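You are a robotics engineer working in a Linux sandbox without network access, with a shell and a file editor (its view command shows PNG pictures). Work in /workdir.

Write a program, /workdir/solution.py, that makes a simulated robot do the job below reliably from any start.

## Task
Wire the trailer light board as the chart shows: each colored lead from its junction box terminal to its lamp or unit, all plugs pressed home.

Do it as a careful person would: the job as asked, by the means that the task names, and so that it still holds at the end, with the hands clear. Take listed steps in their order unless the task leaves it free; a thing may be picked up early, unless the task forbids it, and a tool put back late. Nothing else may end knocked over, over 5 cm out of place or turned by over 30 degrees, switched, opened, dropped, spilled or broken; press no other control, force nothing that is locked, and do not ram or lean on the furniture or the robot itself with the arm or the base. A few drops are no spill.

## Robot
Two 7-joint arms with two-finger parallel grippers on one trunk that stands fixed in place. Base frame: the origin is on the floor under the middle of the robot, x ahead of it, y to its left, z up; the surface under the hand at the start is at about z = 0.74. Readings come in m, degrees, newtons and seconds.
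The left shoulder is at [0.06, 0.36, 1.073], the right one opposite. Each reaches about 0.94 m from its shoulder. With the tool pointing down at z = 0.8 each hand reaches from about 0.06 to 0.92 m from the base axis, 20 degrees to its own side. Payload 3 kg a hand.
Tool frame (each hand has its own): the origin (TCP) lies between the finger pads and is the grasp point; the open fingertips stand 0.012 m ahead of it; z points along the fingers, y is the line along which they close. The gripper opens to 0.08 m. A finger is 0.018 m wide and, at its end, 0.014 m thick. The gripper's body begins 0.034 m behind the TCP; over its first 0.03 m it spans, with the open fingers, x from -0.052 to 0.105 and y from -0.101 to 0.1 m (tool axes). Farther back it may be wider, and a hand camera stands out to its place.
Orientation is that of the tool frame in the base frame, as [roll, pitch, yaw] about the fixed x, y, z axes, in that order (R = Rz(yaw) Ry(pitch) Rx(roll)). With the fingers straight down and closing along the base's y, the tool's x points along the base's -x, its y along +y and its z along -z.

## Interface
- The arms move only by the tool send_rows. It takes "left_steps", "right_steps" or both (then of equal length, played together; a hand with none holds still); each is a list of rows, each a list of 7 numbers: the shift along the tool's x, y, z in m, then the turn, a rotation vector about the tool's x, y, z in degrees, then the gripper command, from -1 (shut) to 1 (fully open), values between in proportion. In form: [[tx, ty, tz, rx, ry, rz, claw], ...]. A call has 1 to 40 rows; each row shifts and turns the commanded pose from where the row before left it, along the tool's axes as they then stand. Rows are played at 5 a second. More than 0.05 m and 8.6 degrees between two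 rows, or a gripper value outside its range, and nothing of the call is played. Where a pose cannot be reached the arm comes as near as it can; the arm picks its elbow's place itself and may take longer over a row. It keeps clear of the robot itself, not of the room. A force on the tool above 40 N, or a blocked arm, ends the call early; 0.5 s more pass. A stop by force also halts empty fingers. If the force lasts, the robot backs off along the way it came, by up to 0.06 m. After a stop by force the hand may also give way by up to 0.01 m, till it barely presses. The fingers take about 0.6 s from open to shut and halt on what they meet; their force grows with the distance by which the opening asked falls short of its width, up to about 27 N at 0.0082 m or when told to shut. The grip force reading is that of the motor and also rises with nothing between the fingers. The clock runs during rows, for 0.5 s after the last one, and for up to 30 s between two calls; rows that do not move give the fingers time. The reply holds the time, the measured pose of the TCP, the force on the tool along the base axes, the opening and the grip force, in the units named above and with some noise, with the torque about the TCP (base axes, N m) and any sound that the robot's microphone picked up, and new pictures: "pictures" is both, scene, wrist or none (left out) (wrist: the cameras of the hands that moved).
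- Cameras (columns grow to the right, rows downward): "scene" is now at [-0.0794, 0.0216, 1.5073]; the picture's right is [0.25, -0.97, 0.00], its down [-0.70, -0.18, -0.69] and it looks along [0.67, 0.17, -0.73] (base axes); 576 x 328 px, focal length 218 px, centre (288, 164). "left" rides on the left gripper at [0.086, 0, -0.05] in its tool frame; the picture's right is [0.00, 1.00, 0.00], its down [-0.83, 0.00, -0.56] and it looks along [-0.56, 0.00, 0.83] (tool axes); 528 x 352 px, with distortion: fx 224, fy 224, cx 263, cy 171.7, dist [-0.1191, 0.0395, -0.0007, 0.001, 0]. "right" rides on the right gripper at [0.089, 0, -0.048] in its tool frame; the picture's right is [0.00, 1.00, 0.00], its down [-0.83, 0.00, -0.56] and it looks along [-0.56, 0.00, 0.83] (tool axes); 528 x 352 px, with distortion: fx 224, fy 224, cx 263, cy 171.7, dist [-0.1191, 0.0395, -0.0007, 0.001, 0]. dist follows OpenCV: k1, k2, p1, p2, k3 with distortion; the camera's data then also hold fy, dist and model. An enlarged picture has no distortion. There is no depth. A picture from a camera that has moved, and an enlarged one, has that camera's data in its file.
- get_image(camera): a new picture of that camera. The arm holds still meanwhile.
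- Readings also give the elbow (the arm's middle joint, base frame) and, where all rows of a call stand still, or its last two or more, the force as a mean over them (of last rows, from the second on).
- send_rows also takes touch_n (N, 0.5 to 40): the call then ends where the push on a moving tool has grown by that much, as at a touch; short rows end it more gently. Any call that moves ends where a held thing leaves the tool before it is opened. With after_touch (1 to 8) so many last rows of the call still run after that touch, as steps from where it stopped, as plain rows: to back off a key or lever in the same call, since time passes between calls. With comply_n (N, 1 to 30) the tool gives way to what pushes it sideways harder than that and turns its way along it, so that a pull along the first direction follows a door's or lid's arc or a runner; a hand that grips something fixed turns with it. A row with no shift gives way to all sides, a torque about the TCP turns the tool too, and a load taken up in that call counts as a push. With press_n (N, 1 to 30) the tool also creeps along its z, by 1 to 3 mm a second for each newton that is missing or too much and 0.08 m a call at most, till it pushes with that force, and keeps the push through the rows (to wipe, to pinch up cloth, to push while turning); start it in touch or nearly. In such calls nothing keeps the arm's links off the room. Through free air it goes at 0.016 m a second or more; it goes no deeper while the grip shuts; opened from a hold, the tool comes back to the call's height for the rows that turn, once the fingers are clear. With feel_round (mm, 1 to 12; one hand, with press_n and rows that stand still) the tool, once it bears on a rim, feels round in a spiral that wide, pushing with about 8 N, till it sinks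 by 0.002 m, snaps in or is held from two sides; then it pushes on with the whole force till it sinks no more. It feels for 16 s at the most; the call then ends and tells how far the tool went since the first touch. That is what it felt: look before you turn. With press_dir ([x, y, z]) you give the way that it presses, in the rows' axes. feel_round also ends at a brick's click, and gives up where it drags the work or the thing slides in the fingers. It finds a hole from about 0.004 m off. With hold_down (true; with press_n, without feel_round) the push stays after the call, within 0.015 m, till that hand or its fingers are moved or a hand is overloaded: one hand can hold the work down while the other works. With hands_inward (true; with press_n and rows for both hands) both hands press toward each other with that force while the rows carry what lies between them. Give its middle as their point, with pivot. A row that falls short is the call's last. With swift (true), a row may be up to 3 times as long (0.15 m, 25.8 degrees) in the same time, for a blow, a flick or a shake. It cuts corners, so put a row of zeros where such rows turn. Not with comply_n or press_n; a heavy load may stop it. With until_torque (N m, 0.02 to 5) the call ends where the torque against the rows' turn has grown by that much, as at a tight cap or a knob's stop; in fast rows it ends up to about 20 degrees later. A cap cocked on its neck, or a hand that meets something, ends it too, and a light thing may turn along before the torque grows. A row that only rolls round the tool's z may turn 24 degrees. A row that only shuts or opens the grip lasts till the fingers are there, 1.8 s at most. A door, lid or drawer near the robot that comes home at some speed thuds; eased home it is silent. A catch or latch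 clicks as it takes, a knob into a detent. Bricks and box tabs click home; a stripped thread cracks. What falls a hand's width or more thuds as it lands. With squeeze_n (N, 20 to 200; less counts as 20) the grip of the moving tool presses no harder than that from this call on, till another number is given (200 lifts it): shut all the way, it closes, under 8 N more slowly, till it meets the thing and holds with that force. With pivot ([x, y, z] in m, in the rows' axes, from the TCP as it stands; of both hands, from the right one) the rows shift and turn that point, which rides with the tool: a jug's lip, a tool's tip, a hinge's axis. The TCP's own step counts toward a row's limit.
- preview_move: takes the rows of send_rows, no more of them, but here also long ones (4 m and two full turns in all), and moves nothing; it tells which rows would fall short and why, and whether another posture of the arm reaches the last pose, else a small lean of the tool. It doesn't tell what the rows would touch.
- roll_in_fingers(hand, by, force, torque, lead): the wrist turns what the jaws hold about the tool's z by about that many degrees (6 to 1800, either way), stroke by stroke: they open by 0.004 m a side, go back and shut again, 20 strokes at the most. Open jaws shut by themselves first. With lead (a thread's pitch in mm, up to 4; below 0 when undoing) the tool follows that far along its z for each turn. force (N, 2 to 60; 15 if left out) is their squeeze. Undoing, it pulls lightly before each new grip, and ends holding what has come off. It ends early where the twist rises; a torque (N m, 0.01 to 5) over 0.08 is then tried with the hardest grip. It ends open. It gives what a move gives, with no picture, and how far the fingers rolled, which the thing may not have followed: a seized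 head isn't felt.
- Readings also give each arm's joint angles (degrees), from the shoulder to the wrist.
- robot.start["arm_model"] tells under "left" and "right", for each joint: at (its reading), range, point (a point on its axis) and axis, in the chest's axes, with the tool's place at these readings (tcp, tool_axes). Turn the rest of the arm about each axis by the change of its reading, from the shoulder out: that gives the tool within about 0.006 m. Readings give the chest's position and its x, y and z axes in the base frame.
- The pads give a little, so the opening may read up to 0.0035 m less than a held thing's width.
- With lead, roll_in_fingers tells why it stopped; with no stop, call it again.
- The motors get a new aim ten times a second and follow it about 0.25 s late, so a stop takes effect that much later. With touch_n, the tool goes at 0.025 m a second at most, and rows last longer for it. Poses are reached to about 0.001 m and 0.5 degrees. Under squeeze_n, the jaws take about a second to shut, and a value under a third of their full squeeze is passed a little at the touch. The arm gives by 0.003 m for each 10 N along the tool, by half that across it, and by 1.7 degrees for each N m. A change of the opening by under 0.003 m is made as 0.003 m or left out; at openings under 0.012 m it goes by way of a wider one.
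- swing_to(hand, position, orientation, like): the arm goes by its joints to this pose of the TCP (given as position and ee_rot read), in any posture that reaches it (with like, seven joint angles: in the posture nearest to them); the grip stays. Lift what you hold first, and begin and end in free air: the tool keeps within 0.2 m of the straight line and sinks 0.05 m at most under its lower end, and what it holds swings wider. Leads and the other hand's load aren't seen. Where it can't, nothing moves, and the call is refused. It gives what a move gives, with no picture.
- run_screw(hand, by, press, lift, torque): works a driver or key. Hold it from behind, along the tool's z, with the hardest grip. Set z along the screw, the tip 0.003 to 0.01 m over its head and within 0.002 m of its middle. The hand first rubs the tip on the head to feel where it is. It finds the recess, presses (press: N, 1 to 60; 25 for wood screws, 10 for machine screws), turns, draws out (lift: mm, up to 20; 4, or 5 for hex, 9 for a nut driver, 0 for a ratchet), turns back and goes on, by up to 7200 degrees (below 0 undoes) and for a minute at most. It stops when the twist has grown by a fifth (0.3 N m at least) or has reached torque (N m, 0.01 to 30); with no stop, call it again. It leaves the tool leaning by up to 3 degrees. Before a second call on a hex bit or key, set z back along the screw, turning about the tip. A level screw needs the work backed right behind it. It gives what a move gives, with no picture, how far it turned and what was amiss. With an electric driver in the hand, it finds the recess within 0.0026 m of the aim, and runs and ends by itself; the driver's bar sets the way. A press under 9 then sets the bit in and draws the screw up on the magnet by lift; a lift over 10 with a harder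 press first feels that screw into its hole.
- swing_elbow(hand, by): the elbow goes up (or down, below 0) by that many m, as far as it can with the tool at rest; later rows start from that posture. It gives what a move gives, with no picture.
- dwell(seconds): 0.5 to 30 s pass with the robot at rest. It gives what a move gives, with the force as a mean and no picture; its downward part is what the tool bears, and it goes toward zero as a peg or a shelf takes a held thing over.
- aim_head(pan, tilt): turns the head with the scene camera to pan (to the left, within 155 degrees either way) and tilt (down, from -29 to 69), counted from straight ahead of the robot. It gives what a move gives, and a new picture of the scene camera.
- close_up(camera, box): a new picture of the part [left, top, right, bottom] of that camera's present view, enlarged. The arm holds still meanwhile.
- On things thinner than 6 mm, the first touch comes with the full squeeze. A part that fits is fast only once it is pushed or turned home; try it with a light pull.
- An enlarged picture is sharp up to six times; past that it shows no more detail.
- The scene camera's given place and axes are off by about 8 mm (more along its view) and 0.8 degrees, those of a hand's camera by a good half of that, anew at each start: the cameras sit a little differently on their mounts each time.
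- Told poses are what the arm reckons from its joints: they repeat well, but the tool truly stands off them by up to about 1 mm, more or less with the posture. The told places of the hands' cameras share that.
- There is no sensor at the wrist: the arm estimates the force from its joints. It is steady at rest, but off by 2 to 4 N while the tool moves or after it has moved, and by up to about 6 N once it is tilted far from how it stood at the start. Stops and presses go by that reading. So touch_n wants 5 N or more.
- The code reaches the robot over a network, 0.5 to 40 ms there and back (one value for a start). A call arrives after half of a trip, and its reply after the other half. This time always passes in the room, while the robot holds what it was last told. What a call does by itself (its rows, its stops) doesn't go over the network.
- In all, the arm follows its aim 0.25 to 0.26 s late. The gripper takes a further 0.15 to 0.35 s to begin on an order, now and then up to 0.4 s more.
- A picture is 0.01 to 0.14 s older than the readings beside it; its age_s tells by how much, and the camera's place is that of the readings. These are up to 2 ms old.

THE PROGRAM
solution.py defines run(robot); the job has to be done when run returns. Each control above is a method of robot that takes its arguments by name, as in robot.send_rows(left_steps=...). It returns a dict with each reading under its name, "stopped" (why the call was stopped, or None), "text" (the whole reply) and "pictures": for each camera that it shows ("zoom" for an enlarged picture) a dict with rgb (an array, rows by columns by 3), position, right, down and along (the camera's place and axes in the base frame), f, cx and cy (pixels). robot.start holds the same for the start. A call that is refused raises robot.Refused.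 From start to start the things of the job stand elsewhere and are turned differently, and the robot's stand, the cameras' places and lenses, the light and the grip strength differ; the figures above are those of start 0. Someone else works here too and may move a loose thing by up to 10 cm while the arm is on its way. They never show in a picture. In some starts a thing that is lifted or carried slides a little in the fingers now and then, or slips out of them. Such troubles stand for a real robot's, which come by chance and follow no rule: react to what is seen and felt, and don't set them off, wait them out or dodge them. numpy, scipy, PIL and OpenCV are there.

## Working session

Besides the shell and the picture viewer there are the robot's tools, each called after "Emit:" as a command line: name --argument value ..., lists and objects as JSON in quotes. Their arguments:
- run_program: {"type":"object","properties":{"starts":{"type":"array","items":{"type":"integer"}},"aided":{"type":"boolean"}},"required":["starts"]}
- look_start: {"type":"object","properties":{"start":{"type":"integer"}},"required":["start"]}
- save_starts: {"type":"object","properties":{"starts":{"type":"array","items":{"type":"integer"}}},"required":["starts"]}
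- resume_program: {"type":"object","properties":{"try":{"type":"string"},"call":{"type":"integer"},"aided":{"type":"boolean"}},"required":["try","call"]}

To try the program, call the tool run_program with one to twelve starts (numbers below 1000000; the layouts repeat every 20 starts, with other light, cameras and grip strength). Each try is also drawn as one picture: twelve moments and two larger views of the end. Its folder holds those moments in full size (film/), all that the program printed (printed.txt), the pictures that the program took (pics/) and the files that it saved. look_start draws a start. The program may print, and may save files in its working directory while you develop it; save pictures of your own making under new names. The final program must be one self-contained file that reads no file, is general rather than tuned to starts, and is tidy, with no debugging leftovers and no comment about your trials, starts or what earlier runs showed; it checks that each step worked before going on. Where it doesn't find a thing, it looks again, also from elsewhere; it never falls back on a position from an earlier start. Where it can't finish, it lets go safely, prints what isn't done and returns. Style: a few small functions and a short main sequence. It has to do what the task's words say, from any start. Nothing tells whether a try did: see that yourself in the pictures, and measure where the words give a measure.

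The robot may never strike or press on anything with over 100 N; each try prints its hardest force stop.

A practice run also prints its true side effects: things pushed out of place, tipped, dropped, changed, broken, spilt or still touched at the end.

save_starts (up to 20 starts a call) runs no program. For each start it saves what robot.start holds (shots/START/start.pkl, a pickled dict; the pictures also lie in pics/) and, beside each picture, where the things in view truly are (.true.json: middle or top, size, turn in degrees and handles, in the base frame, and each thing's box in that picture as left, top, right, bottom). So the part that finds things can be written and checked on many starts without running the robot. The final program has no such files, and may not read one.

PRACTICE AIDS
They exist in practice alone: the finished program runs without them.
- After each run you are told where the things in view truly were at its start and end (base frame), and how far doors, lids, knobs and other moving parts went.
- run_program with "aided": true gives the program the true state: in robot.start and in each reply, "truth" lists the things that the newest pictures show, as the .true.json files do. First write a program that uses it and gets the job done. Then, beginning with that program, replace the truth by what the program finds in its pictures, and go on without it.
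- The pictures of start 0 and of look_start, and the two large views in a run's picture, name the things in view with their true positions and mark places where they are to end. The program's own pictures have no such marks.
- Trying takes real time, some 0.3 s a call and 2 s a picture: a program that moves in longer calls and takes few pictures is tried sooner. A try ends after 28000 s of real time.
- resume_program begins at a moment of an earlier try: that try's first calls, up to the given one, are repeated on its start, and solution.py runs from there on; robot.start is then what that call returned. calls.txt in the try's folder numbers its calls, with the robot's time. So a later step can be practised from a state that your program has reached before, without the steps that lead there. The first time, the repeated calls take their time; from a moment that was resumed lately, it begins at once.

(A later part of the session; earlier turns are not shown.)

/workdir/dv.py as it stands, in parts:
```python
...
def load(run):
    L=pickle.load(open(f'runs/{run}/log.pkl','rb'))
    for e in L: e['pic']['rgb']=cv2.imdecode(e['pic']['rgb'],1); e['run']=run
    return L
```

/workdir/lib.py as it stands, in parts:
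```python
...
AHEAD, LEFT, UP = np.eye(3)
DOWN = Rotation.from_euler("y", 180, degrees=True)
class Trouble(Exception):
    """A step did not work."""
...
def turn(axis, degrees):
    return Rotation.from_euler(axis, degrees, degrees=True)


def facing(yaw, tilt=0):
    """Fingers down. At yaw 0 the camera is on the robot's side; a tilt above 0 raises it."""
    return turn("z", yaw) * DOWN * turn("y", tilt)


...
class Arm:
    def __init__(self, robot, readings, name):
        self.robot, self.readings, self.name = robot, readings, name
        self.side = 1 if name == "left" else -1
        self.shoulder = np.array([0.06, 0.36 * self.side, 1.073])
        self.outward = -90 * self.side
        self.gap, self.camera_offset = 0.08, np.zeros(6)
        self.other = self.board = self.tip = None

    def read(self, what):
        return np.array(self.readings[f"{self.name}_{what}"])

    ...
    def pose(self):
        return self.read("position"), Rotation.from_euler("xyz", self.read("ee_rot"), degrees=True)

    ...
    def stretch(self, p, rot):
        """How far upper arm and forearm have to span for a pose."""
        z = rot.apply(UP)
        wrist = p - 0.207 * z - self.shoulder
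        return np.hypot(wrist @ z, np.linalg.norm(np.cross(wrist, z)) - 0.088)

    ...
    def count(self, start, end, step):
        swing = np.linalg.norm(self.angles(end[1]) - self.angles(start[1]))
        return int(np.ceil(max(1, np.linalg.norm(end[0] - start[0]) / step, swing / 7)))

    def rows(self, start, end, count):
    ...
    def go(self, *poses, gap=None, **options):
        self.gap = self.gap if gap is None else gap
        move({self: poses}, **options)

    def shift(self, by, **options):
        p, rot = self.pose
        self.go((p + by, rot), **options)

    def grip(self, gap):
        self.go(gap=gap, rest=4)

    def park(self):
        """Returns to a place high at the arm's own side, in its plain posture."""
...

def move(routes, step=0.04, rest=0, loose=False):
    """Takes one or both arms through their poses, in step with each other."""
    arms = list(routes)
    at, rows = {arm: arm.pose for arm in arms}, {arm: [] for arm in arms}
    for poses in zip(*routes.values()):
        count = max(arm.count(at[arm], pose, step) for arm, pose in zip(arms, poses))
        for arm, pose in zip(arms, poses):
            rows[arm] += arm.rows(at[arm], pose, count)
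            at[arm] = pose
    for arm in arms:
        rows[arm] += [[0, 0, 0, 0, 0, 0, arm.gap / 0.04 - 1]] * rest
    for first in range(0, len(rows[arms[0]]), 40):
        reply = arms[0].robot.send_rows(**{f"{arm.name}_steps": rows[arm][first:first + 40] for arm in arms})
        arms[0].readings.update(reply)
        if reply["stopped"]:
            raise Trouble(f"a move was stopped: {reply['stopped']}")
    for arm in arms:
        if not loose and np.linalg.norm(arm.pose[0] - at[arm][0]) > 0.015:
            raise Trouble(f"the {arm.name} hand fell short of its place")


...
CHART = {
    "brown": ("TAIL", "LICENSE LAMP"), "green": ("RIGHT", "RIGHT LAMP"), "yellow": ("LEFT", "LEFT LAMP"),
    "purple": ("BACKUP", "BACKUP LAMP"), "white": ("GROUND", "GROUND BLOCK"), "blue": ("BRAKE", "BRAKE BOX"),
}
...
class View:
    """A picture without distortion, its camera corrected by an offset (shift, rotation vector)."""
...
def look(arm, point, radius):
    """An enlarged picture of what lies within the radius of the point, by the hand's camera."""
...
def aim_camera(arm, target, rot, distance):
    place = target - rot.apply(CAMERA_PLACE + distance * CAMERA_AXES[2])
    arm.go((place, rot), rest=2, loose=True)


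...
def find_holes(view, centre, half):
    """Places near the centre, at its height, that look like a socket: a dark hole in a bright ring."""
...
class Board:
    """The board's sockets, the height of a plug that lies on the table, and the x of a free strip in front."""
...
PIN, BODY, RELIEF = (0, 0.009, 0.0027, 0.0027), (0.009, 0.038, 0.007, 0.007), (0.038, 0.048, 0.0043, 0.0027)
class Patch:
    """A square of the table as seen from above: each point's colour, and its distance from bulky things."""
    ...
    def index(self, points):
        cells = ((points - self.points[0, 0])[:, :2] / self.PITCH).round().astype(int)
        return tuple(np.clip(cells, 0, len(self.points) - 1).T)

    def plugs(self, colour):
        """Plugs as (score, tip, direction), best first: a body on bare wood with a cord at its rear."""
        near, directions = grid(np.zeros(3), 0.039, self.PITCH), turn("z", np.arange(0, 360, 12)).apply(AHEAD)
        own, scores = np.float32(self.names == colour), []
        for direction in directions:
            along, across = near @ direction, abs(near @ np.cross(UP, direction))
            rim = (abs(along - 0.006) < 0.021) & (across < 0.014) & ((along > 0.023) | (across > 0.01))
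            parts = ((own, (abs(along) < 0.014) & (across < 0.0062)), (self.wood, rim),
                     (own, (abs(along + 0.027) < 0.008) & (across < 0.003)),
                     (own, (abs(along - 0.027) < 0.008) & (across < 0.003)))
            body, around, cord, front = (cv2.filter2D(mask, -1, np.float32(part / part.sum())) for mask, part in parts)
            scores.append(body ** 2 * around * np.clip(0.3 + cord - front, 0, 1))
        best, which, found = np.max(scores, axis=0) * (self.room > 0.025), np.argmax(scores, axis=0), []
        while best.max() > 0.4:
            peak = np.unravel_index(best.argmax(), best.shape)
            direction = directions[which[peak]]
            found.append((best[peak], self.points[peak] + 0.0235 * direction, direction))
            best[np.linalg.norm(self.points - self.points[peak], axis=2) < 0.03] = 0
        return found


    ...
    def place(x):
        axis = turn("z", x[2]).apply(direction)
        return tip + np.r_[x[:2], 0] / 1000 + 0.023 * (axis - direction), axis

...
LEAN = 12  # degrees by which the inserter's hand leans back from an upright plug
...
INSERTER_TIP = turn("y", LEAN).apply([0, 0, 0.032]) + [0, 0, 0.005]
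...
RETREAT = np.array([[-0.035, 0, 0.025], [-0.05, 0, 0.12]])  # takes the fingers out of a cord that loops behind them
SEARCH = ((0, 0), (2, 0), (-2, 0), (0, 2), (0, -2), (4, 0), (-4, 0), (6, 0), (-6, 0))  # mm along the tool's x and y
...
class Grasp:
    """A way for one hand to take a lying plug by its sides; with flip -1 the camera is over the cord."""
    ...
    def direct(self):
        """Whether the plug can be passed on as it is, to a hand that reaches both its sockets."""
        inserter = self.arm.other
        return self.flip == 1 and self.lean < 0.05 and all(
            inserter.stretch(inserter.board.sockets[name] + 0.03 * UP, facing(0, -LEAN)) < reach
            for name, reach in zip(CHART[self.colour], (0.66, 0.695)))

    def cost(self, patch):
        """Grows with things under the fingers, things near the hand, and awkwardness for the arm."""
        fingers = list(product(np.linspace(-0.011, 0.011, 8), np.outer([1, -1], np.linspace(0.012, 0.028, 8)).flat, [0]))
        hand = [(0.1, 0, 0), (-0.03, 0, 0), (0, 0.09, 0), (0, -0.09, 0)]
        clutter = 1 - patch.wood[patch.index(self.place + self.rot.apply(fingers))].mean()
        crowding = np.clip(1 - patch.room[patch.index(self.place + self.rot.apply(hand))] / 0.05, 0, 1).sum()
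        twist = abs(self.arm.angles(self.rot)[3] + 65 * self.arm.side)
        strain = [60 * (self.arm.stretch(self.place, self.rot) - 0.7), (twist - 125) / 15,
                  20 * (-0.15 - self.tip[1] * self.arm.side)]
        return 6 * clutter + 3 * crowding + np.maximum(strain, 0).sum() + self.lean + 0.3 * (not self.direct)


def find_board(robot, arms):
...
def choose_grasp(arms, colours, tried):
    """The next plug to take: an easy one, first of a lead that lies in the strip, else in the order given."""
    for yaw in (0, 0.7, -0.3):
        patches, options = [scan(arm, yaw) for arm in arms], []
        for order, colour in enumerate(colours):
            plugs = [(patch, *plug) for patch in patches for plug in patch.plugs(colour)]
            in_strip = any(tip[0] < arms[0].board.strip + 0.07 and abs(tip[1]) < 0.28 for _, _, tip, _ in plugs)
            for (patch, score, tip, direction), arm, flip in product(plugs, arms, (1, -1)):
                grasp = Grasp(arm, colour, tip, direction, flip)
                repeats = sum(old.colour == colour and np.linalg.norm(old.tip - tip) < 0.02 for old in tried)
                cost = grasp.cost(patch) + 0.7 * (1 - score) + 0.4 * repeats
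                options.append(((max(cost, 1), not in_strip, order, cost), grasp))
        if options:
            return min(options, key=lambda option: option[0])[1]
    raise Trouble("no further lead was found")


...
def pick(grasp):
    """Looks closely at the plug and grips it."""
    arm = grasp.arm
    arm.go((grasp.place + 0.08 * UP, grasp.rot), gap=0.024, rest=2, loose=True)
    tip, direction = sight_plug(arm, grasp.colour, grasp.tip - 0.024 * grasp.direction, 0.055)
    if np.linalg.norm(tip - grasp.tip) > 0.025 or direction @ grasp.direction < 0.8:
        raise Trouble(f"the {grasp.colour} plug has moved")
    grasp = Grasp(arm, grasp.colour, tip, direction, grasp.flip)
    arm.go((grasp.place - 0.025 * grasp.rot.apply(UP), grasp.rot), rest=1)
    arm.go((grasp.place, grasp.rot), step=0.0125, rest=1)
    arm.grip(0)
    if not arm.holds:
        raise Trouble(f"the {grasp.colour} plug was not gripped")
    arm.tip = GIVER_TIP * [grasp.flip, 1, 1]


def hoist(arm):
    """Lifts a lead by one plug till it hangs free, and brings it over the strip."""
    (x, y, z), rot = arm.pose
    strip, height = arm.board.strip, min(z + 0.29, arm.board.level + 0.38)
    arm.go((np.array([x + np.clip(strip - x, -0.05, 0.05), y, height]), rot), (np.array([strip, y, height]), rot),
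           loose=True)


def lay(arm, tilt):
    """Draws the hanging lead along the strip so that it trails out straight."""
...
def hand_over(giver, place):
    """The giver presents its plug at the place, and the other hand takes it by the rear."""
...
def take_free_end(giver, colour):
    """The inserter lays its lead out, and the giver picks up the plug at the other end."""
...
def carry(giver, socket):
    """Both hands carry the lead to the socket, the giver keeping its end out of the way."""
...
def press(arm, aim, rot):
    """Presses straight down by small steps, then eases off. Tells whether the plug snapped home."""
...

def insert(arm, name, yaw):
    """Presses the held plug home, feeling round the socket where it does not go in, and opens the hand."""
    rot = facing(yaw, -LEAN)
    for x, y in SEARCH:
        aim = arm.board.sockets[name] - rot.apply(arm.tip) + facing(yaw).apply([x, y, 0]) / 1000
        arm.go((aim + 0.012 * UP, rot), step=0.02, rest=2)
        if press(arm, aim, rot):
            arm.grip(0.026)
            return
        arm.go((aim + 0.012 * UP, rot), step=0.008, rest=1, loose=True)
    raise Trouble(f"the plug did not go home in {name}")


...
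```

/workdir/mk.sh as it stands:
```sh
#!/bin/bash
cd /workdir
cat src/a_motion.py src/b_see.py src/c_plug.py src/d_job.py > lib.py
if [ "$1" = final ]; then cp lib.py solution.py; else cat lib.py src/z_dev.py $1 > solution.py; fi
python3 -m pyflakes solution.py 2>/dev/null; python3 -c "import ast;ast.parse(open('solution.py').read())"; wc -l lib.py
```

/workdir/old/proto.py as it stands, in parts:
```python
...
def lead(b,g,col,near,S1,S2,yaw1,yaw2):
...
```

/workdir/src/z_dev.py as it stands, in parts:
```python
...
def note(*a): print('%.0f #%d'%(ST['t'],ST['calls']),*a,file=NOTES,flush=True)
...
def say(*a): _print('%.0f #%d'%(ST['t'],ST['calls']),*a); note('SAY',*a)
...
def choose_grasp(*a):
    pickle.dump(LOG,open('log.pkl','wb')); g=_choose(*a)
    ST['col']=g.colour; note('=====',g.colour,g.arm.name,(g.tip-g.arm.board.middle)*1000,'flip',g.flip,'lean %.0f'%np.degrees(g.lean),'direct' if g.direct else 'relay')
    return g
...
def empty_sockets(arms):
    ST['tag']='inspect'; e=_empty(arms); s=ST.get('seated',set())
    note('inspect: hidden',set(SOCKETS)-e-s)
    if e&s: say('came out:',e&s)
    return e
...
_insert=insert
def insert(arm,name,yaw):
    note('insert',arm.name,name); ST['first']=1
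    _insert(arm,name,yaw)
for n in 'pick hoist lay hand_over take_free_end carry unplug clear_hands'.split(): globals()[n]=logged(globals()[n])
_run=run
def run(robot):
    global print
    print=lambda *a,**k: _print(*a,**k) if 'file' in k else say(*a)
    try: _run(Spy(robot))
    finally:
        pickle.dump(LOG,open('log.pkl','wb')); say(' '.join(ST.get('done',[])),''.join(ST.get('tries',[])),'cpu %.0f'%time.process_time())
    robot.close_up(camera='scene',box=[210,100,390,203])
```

View /workdir/view/a.png

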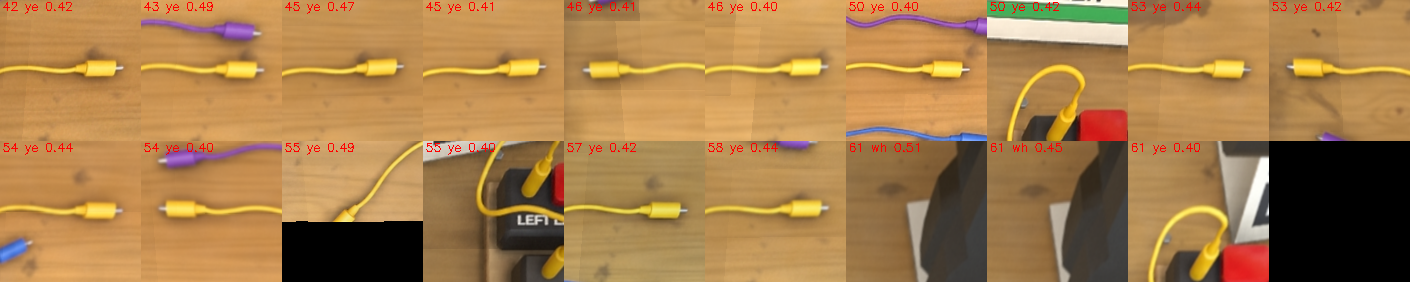

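```bash
cd /workdir; cp -r src old/src_019; python3 - <<'E'
import re
def sub(f,a,b):
    s=open(f).read(); assert s.count(a)==1,(f,a,s.count(a)); open(f,'w').write(s.replace(a,b))
A,B,C,D='src/a_motion.py','src/b_see.py','src/c_plug.py','src/d_job.py'
sub(A,'''def move(routes, step=0.04, rest=0, loose=False):
    """Takes one or both arms through their poses, in step with each other."""''',
'''def move(routes, step=0.04, rest=0, loose=False, **options):
    """Takes one or both arms through their poses, in step with each other. Loose moves may fall short."""''')
sub(A,'''        reply = arms[0].robot.send_rows(**{f"{arm.name}_steps": rows[arm][first:first + 40] for arm in arms})
        arms[0].readings.update(reply)
        if reply["stopped"]:
''','''        steps = {f"{arm.name}_steps": rows[arm][first:first + 40] for arm in arms}
        reply = arms[0].robot.send_rows(**steps, **options)
        arms[0].readings.update(reply)
        arms[0].pops += "pop" in reply["text"]
        if reply["stopped"] and "snap" not in reply["text"]:  # a plug may snap home with a jolt
''')
sub(A,'''        self.gap, self.camera_offset = 0.08, np.zeros(6)
''','''        self.gap, self.camera_offset, self.pops = 0.08, np.zeros(6), 0
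''')
sub(C,'''axis=2) < 0.03] = 0
        return found
''','''axis=2) < 0.05] = 0
        return found

    def foreign(self, colour):
        """Where something else than the wood and the lead of this colour shows."""
        return ndimage.binary_opening(~np.isin(self.names, ("wood", colour)), np.ones((2, 2)))

    def covered(self, colour, point):
        """Whether the lead that is followed from this point goes out of sight before its other end."""
        pieces = ndimage.label(self.names == colour, np.ones((3, 3)))[0]
        return np.linalg.norm(self.points[pieces == pieces[self.index(point)]] - point, axis=1).max() < 0.22
''')
sub(C,'''[:, :2] / self.PITCH''','''[..., :2] / self.PITCH''')
sub(D,'''        inserter = self.arm.other
        return self.flip == 1 and self.lean < 0.05 and all(
            inserter.stretch(inserter.board.sockets[name] + 0.03 * UP, facing(0, -LEAN)) < reach
            for name, reach in zip(CHART[self.colour], (0.66, 0.695)))
''','''        own, other = (max(arm.stretch(arm.board.sockets[name] + 0.03 * UP, facing(yaw, -LEAN))
                          for name, yaw in zip(CHART[self.colour], (arm.outward, 0)))
                      for arm in (self.arm, self.arm.other))
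        return self.flip == 1 and self.lean < 0.05 and other < max(own, 0.695)
''')
sub(D,'''        fingers = list(product(np.linspace(-0.011, 0.011, 8), np.outer([1, -1], np.linspace(0.012, 0.028, 8)).flat, [0]))
''','''        fingers = list(product(np.linspace(-0.011, 0.011, 12), np.linspace(-0.028, 0.028, 29), [0]))
''')
sub(D,'''1 - patch.wood[patch.index(self.place + self.rot.apply(fingers))].mean()''','''patch.foreign(self.colour)[patch.index(self.place + self.rot.apply(fingers))].mean()''')
sub(D,"return 6 * clutter","return 12 * clutter")
sub(D,'''    """The next plug to take: an easy one, first of a lead that lies in the strip, else in the order given."""''',
'''    """The next plug to take. Among the easy ones, leads in the strip go first, and then those that lie on top."""''')
sub(D,'''                options.append(((max(cost, 1), not in_strip, order, cost), grasp))
        if options:
            return min(options, key=lambda option: option[0])[1]
    raise Trouble("no further lead was found")
''','''                covered = patch.covered(colour, tip - 0.023 * direction)
                options.append(((max(cost, 1), not in_strip, covered, order, cost), grasp))
        if options:
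            return min(options, key=lambda option: option[0])[1]
    return None
''')
sub(D,'''    arm.go((grasp.place - 0.025 * grasp.rot.apply(UP), grasp.rot), rest=1)
    arm.go((grasp.place, grasp.rot), step=0.0125, rest=1)
''','''    arm.go((grasp.place - 0.025 * grasp.rot.apply(UP), grasp.rot), (grasp.place, grasp.rot), step=0.005, rest=1,
           touch_n=10)
''')
sub(D,'''    """Lifts a lead by one plug till it hangs free, and brings it over the strip."""''','''    """Lifts a lead by one plug till it hangs free, and brings it over the strip. A caught lead is let go."""''')
sub(D,'''    arm.go((np.array([x + np.clip(strip - x, -0.05, 0.05), y, height]), rot), (np.array([strip, y, height]), rot),
           loose=True)
''','''    try:
        arm.go((np.array([x + np.clip(strip - x, -0.05, 0.05), y, height]), rot), loose=True, touch_n=12)
    except Trouble:
        arm.go((np.array([x, y, z + 0.03]), rot), step=0.02, loose=True)
        arm.grip(0.026)
        raise
    arm.go((np.array([strip, y, height]), rot), step=0.03, loose=True)
''')
s=open(D).read()
s=s[:s.index('def insert(')]+'''def insert(arm, name, yaw, plugged):
    """Presses the held plug home, feeling round the socket where it does not go in, and opens the hand."""
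    rot = facing(yaw, -LEAN)
    for x, y in SEARCH:
        aim = arm.board.sockets[name] - rot.apply(arm.tip) + facing(yaw).apply([x, y, 0]) / 1000
        arm.go((aim + 0.012 * UP, rot), step=0.02, rest=2)
        if not arm.holds:
            break
        plugged[name] = False
        if press(arm, aim, rot):
            plugged[name] = True
            arm.grip(0.026)
            return
        arm.go((aim + 0.012 * UP, rot), step=0.008, rest=1, loose=True)
    raise Trouble(f"the plug did not go home in {name}")


def retreat(arm):
    p, rot = arm.pose
    arm.go(*[(p + by, rot) for by in RETREAT], step=0.012)


def wire(giver, colour, plugged):
    """Wires the lead that the giver has picked up. If a plug is heard to pop meanwhile, both ends count as loose."""
    inserter, (terminal, lamp) = giver.other, CHART[colour]
    first, second = inserter.board.sockets[terminal], inserter.board.sockets[lamp]
    giver.pops = inserter.pops = 0
    hoist(giver)
    hand_over(giver, np.array([giver.board.strip, 0.06 * giver.side, giver.board.level + 0.275]))
    take_free_end(giver, colour)
    carry(giver, first)
    insert(inserter, terminal, inserter.outward, plugged)
    p, rot = inserter.pose
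    inserter.go((p + 0.1 * UP, rot), (first + [-0.1, 0.13 * inserter.side, 0.2], rot), step=0.025)
    hand_over(giver, first + [-0.09, 0.05 * giver.side, 0.14])
    giver.park()
    rot = facing(0, -LEAN)
    inserter.go(((first + second) / 2 + 0.15 * UP, rot), (second + 0.1 * UP, rot), step=0.025)
    insert(inserter, lamp, 0, plugged)
    retreat(inserter)
    if giver.pops or inserter.pops:
        plugged[terminal] = plugged[lamp] = False


def mend(arms, colour, plugged):
    """Pulls out a plug of a half-wired lead, and presses it in anew if the lead's other end is in a socket too."""
    names, rot = sorted(plugged.keys() & CHART[colour], key=plugged.get), facing(0, -LEAN)
    arm = min(arms, key=lambda arm: arm.stretch(arm.board.sockets[names[0]], rot))
    seat = arm.board.sockets[names[0]] - PIN[1] * UP - rot.apply(INSERTER_TIP)
    arm.go((seat + RETREAT[1] + 0.08 * UP, rot), gap=0.028, rest=2)
    arm.go(*[(seat + by, rot) for by in (RETREAT[1], RETREAT[0], 0)], step=0.005, rest=2, touch_n=10)
    arm.grip(0)
    if arm.read("opening") < 0.0105:
        del plugged[names[0]]
    if not arm.holds:
        raise Trouble(f"no plug was gripped in {names[0]}")
    arm.tip = INSERTER_TIP
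    arm.shift(0.03 * UP, step=0.004, rest=2)
    del plugged[names[0]]
    if names[1:]:
        insert(arm, names[0], 0, plugged)
        retreat(arm)


def clear_hands(arms, tethered=False):
    """Lets go and parks both hands. A lead that is held and not plugged in is first laid in the strip."""
    for arm in sorted(arms, key=lambda arm: (arm.holds, -arm.pose[0][2])):
        with suppress(Trouble):
            if arm.holds and not (tethered or arm.other.holds):
                hoist(arm)
                lay(arm, 0)
        with suppress(Trouble):
            if arm.gap < 0.026:
                arm.grip(0.026)
            if arm.pose[0][2] < 1.03:
                arm.shift(arm.pose[1].apply([0.02, 0, -0.1]), step=0.02, loose=True)
        with suppress(Trouble):
            arm.park()


def empty_sockets(arms):
    """The sockets whose holes show from any of three sides."""
    arm = min(arms, key=lambda arm: arm.stretch(arm.board.middle, DOWN))
    empty = set()
    for yaw, tilt in ((0, 0), (-0.3, 20), (0.8, 10)):
        aim_camera(arm, arm.board.middle, facing(yaw * arm.outward, tilt), 0.3)
        holes = find_holes(look(arm, arm.board.middle, 0.14), arm.board.middle, 0.15)
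        empty |= {name for name, place in arm.board.sockets.items()
                  if np.any(np.linalg.norm(holes - place, axis=1) < 0.0025)}
    arm.park()
    return empty


def unwired(plugged):
    return [colour for colour, names in CHART.items() if not all(map(plugged.get, names))]


def wire_all(arms, plugged):
    """Wires lead after lead. One that cannot be passed on as it is gripped is laid in the strip and taken anew."""
    tried = []
    for _ in range(30):
        begun = [colour for colour in unwired(plugged) if plugged.keys() & CHART[colour]]
        try:
            if begun:
                mend(arms, begun[0], plugged)
            elif unwired(plugged) and (grasp := choose_grasp(arms, unwired(plugged), tried)):
                tried.append(grasp)
                grasp.arm.go((np.r_[grasp.place[:2], 1.0], grasp.rot), loose=True)
                pick(grasp)
                if grasp.direct:
                    wire(grasp.arm, grasp.colour, plugged)
            else:
                return
        except Trouble as trouble:
            print(trouble)
        clear_hands(arms, tethered=any(plugged.get(name) for colour in unwired(plugged) for name in CHART[colour]))
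        for name in empty_sockets(arms):
            plugged.pop(name, None)


def run(robot):
    readings = dict(robot.start)
    plugged = {}  # the sockets that hold a plug, and whether it was heard to snap home
    arms = left, right = [Arm(robot, readings, name) for name in ("left", "right")]
    left.other, right.other = right, left
    try:
        clear_hands(arms)
        find_board(robot, arms)
        wire_all(arms, plugged)
    except (Trouble, robot.Refused) as trouble:
        print(trouble)
        clear_hands(arms, tethered=True)
    if unwired(plugged):
        print("Not wired:", ", ".join(unwired(plugged)))
'''
open(D,'w').write(s)
Z='src/z_dev.py'
sub(Z,"    ST['col']=g.colour;","    if not g: return g\n    ST['col']=g.colour;")
sub(Z,"s=ST.get('seated',set())","s=set(ST.get('seated',()))")
sub(Z,'''def insert(arm,name,yaw):
    note('insert',arm.name,name); ST['first']=1
    _insert(arm,name,yaw)''','''def insert(arm,name,yaw,plugged):
    note('insert',arm.name,name); ST['first']=1
    _insert(arm,name,yaw,plugged)''')
sub(Z,"carry unplug clear","carry mend clear")
sub(Z,"box=[210,100,390,203]","box=[200,66,420,191]")
E
./mk.sh; python3 --version; cat > t_able.py <<'E'
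from lib import *
arms=[Arm(None,{},n) for n in ('left','right')]
for x in (0.655,0.705,0.755):
  for y in (-0.02,0.03,0.08,0.13,0.18):
    B=Board(np.r_[x,y,0.782,0]); out=[]
    for c,names in CHART.items():
        old=[all(a.stretch(B.sockets[n]+0.03*UP,facing(0,-LEAN))<r for n,r in zip(names,(0.66,0.695))) for a in arms]
        S=[max(a.stretch(B.sockets[n]+0.03*UP,facing(yw,-LEAN)) for n,yw in zip(names,(a.outward,0))) for a in arms]
        new=[S[0]<max(S[1],0.695),S[1]<max(S[0],0.695)]
        if old!=new: out.append((c,old,new,np.round(S,3).tolist()))
    print(x,y,str(out).replace('np.','').replace('True_','T').replace('False_','F'))
E
python3 t_able.py
```

```text
703 lib.py
Python 3.13.15
0.655 -0.02 []
0.655 0.03 []
0.655 0.08 [('white', [True, False], [T, T], [0.536, 0.668])]
0.655 0.13 [('blue', [True, False], [T, T], [0.534, 0.691])]
0.655 0.18 []
0.705 -0.02 [('purple', [False, True], [T, T], [0.675, 0.602])]
0.705 0.03 [('white', [True, False], [T, T], [0.598, 0.68])]
0.705 0.08 [('blue', [True, False], [T, T], [0.596, 0.686])]
0.705 0.13 []
0.705 0.18 [('purple', [True, False], [T, T], [0.591, 0.693])]
0.755 -0.02 [('brown', [False, False], [T, F], [0.727, 0.73]), ('blue', [False, False], [T, T], [0.679, 0.68])]
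0.755 0.03 [('brown', [False, False], [T, F], [0.706, 0.754]), ('green', [False, False], [F, T], [0.75, 0.709]), ('purple', [False, True], [T, T], [0.694, 0.666])]
0.755 0.08 [('green', [False, False], [T, F], [0.727, 0.73]), ('purple', [True, False], [T, T], [0.672, 0.687])]
0.755 0.13 [('green', [False, False], [T, F], [0.706, 0.754])]
0.755 0.18 []
```

```bash
cd /workdir; cat > sub.py <<'E'
def sub(f,a,b):
    s=open(f).read(); assert s.count(a)==1,(f,a,s.count(a)); open(f,'w').write(s.replace(a,b))
A,B,C,D,Z='src/a_motion.py','src/b_see.py','src/c_plug.py','src/d_job.py','src/z_dev.py'
E
python3 - <<'E'
from sub import *
sub(D,'''        """Whether the plug can be passed on as it is, to a hand that reaches both its sockets."""
        own, other = (max(arm.stretch(arm.board.sockets[name] + 0.03 * UP, facing(yaw, -LEAN))
                          for name, yaw in zip(CHART[self.colour], (arm.outward, 0)))
                      for arm in (self.arm, self.arm.other))
        return self.flip == 1 and self.lean < 0.05 and other < max(own, 0.695)
''','''        """Whether the plug can be passed on as it is, to a hand that reaches its sockets easily or best."""
        own, other = (max(arm.stretch(arm.board.sockets[name] + 0.03 * UP, facing(0, -LEAN)) - easy
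                          for name, easy in zip(CHART[self.colour], (0.66, 0.695)))
                      for arm in (self.arm, self.arm.other))
        return self.flip == 1 and self.lean < 0.05 and other < max(own, 0)
''')
E
./mk.sh; cat > t_choose.py <<'E'
import lib,sys,glob
from lib import *
from dv import *
def f(run,k=0):
    L=load(run); arms=[Arm(None,{},n) for n in ('left','right')]; arms[0].other,arms[1].other=arms[::-1]
    M={}
    for a in arms:
        E=[e for e in L if e['tag']=='scan' and e['arm']==a.name][4*k:4*k+4]
        c=np.mean([e['point'] for e in E],axis=0)
        a.board=Board(np.r_[c+[0.02,-0.32*a.side,0.035],0])
        M[a]=Patch([View(e['pic'],e['offset']) for e in E],c,0.345)
    line=run[-2:]+' '
    for col in CHART:
        O=[]
        for patch in M.values():
            for s,tip,d in patch.plugs(col):
                for a,f in product(arms,(1,-1)):
                    g=Grasp(a,col,tip,d,f); O.append((g.cost(patch)+0.7*(1-s),g,patch.covered(col,tip-0.023*d)))
        if not O: continue
        c,g,cov=min(O,key=lambda o:o[0])
        line+='%s(%d) %.2f %s%s%s%s%s %+.2f| '%(col[:2],len(O)//4,c,g.arm.name[0],'F' if g.flip<0 else '','D' if g.direct else '','C' if cov else '',' L%.0f'%np.degrees(g.lean) if g.lean else '',g.tip[1]-a.board.middle[1])
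    return line
if __name__=='__main__':
    for r in sys.argv[1:]: print(f(r),flush=True)
E
time python3 t_choose.py 019_start{55,54,43,50,57,61}
```

```text
703 lib.py
55 br(2) 0.14 lD +0.52| gr(2) 0.04 lD +0.54| ye(2) 0.00 rDC -0.49| pu(2) 0.22 rD -0.49| wh(2) 0.02 lD +0.42| bl(2) 1.32 rD -0.41| 
54 br(2) 1.16 lD +0.41| gr(2) 0.01 lDC +0.48| ye(2) 0.31 rD -0.53| pu(2) 0.50 rD -0.53| wh(2) 0.00 lD +0.47| bl(2) 1.21 rD -0.44| 
43 br(2) 0.07 lD +0.53| gr(2) 0.04 lD +0.52| ye(2) 0.51 rF -0.20| pu(2) 0.79 rF -0.19| wh(2) 0.05 lD +0.47| bl(2) 0.75 rD -0.51| 
50 br(2) 0.55 l L5 +0.39| gr(2) 0.05 lD +0.50| ye(2) 0.22 rD -0.48| pu(2) 0.28 rD -0.53| wh(2) 0.32 lF +0.21| bl(2) 0.28 rD -0.51| 
57 br(2) 0.38 l L1 +0.52| gr(2) 0.30 l +0.52| ye(2) 0.21 rD -0.52| pu(2) 0.78 rD L2 -0.49| wh(2) 0.32 lF +0.20| bl(2) 0.46 rD -0.51| 
61 br(2) 0.32 lD +0.42| gr(2) 0.07 lD +0.53| ye(2) 0.21 rD -0.48| pu(2) 1.00 rD -0.51| wh(3) 0.00 lD +0.48| bl(2) 0.73 rD -0.49| 
real	1m46.623s
user	1m42.630s
sys	0m2.540s
```

```bash
cd /workdir; cat > src/x_fault.py <<'E'

# ---------------- fault injection (development only) ----------------
FAULTS='hoist top lay carryI carryG after1 lamp slide1 slide2 pop'.split()
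F=dict(plan=[],now=None,seen=set(),rng=None,n=0)
def drop(arm):
    say('INJECT drop',F['now'],arm.name); F['now']=None
    arm.grip(0.03); arm.grip(0)
_w2=wire
def wire(g,colour,plugged):
    F['now']=F['plan'].pop() if colour not in F['seen'] and F['plan'] else None; F['seen'].add(colour); F['n']=0
    _w2(g,colour,plugged)
_h2=hoist
def hoist(arm):
    if F['now']=='hoist':
        arm.shift(F['rng'].uniform(0.08,0.28)*UP,step=0.02); drop(arm); raise Trouble('slipped')
    _h2(arm)
    if F['now']=='top': drop(arm); raise Trouble('slipped')
_l2=lay
def lay(arm,tilt):
    if F['now']=='lay': drop(arm); raise Trouble('slipped')
    _l2(arm,tilt)
_c2=carry
def carry(g,s):
    _c2(g,s)
    if F['now']=='carryI': drop(g.other); raise Trouble('slipped')
    if F['now']=='carryG': drop(g); raise Trouble('slipped')
_ho2=hand_over
def hand_over(g,place):
    global LEAN,INSERTER_TIP
    F['n']+=1
    if F['now']=='after1' and F['n']==2: drop(g)
    if F['now']=='slide%d'%F['n']:
        keep=LEAN,INSERTER_TIP; r=F['rng']; d=np.array([r.uniform(-4,4),0,r.uniform(0,4)])/1000; a=r.uniform(-7,7)
        say('INJECT slide',d*1000,'%.1f deg'%a); F['now']=None
        LEAN=LEAN+a; INSERTER_TIP=turn('y',a).apply(INSERTER_TIP)+d
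        try: _ho2(g,place)
        finally: LEAN,INSERTER_TIP=keep
        g.other.tip=INSERTER_TIP
    else: _ho2(g,place)
_i2=insert
def insert(arm,name,yaw,plugged):
    if F['now']=='lamp' and yaw==0: drop(arm)
    _i2(arm,name,yaw,plugged)
    if F['now']=='pop' and yaw==0: say('INJECT pop'); F['now']=None; arm.pops+=1
_r2=run
def run(robot):
    F['rng']=r=np.random.default_rng(int(np.sum(robot.start['pictures']['scene']['rgb'],dtype=np.int64)))
    F['plan']=list(r.permutation(FAULTS)[:4])+[None,None]; r.shuffle(F['plan'])
    _r2(robot)
E
./mk.sh src/x_fault.py
```

```text
703 lib.py
```

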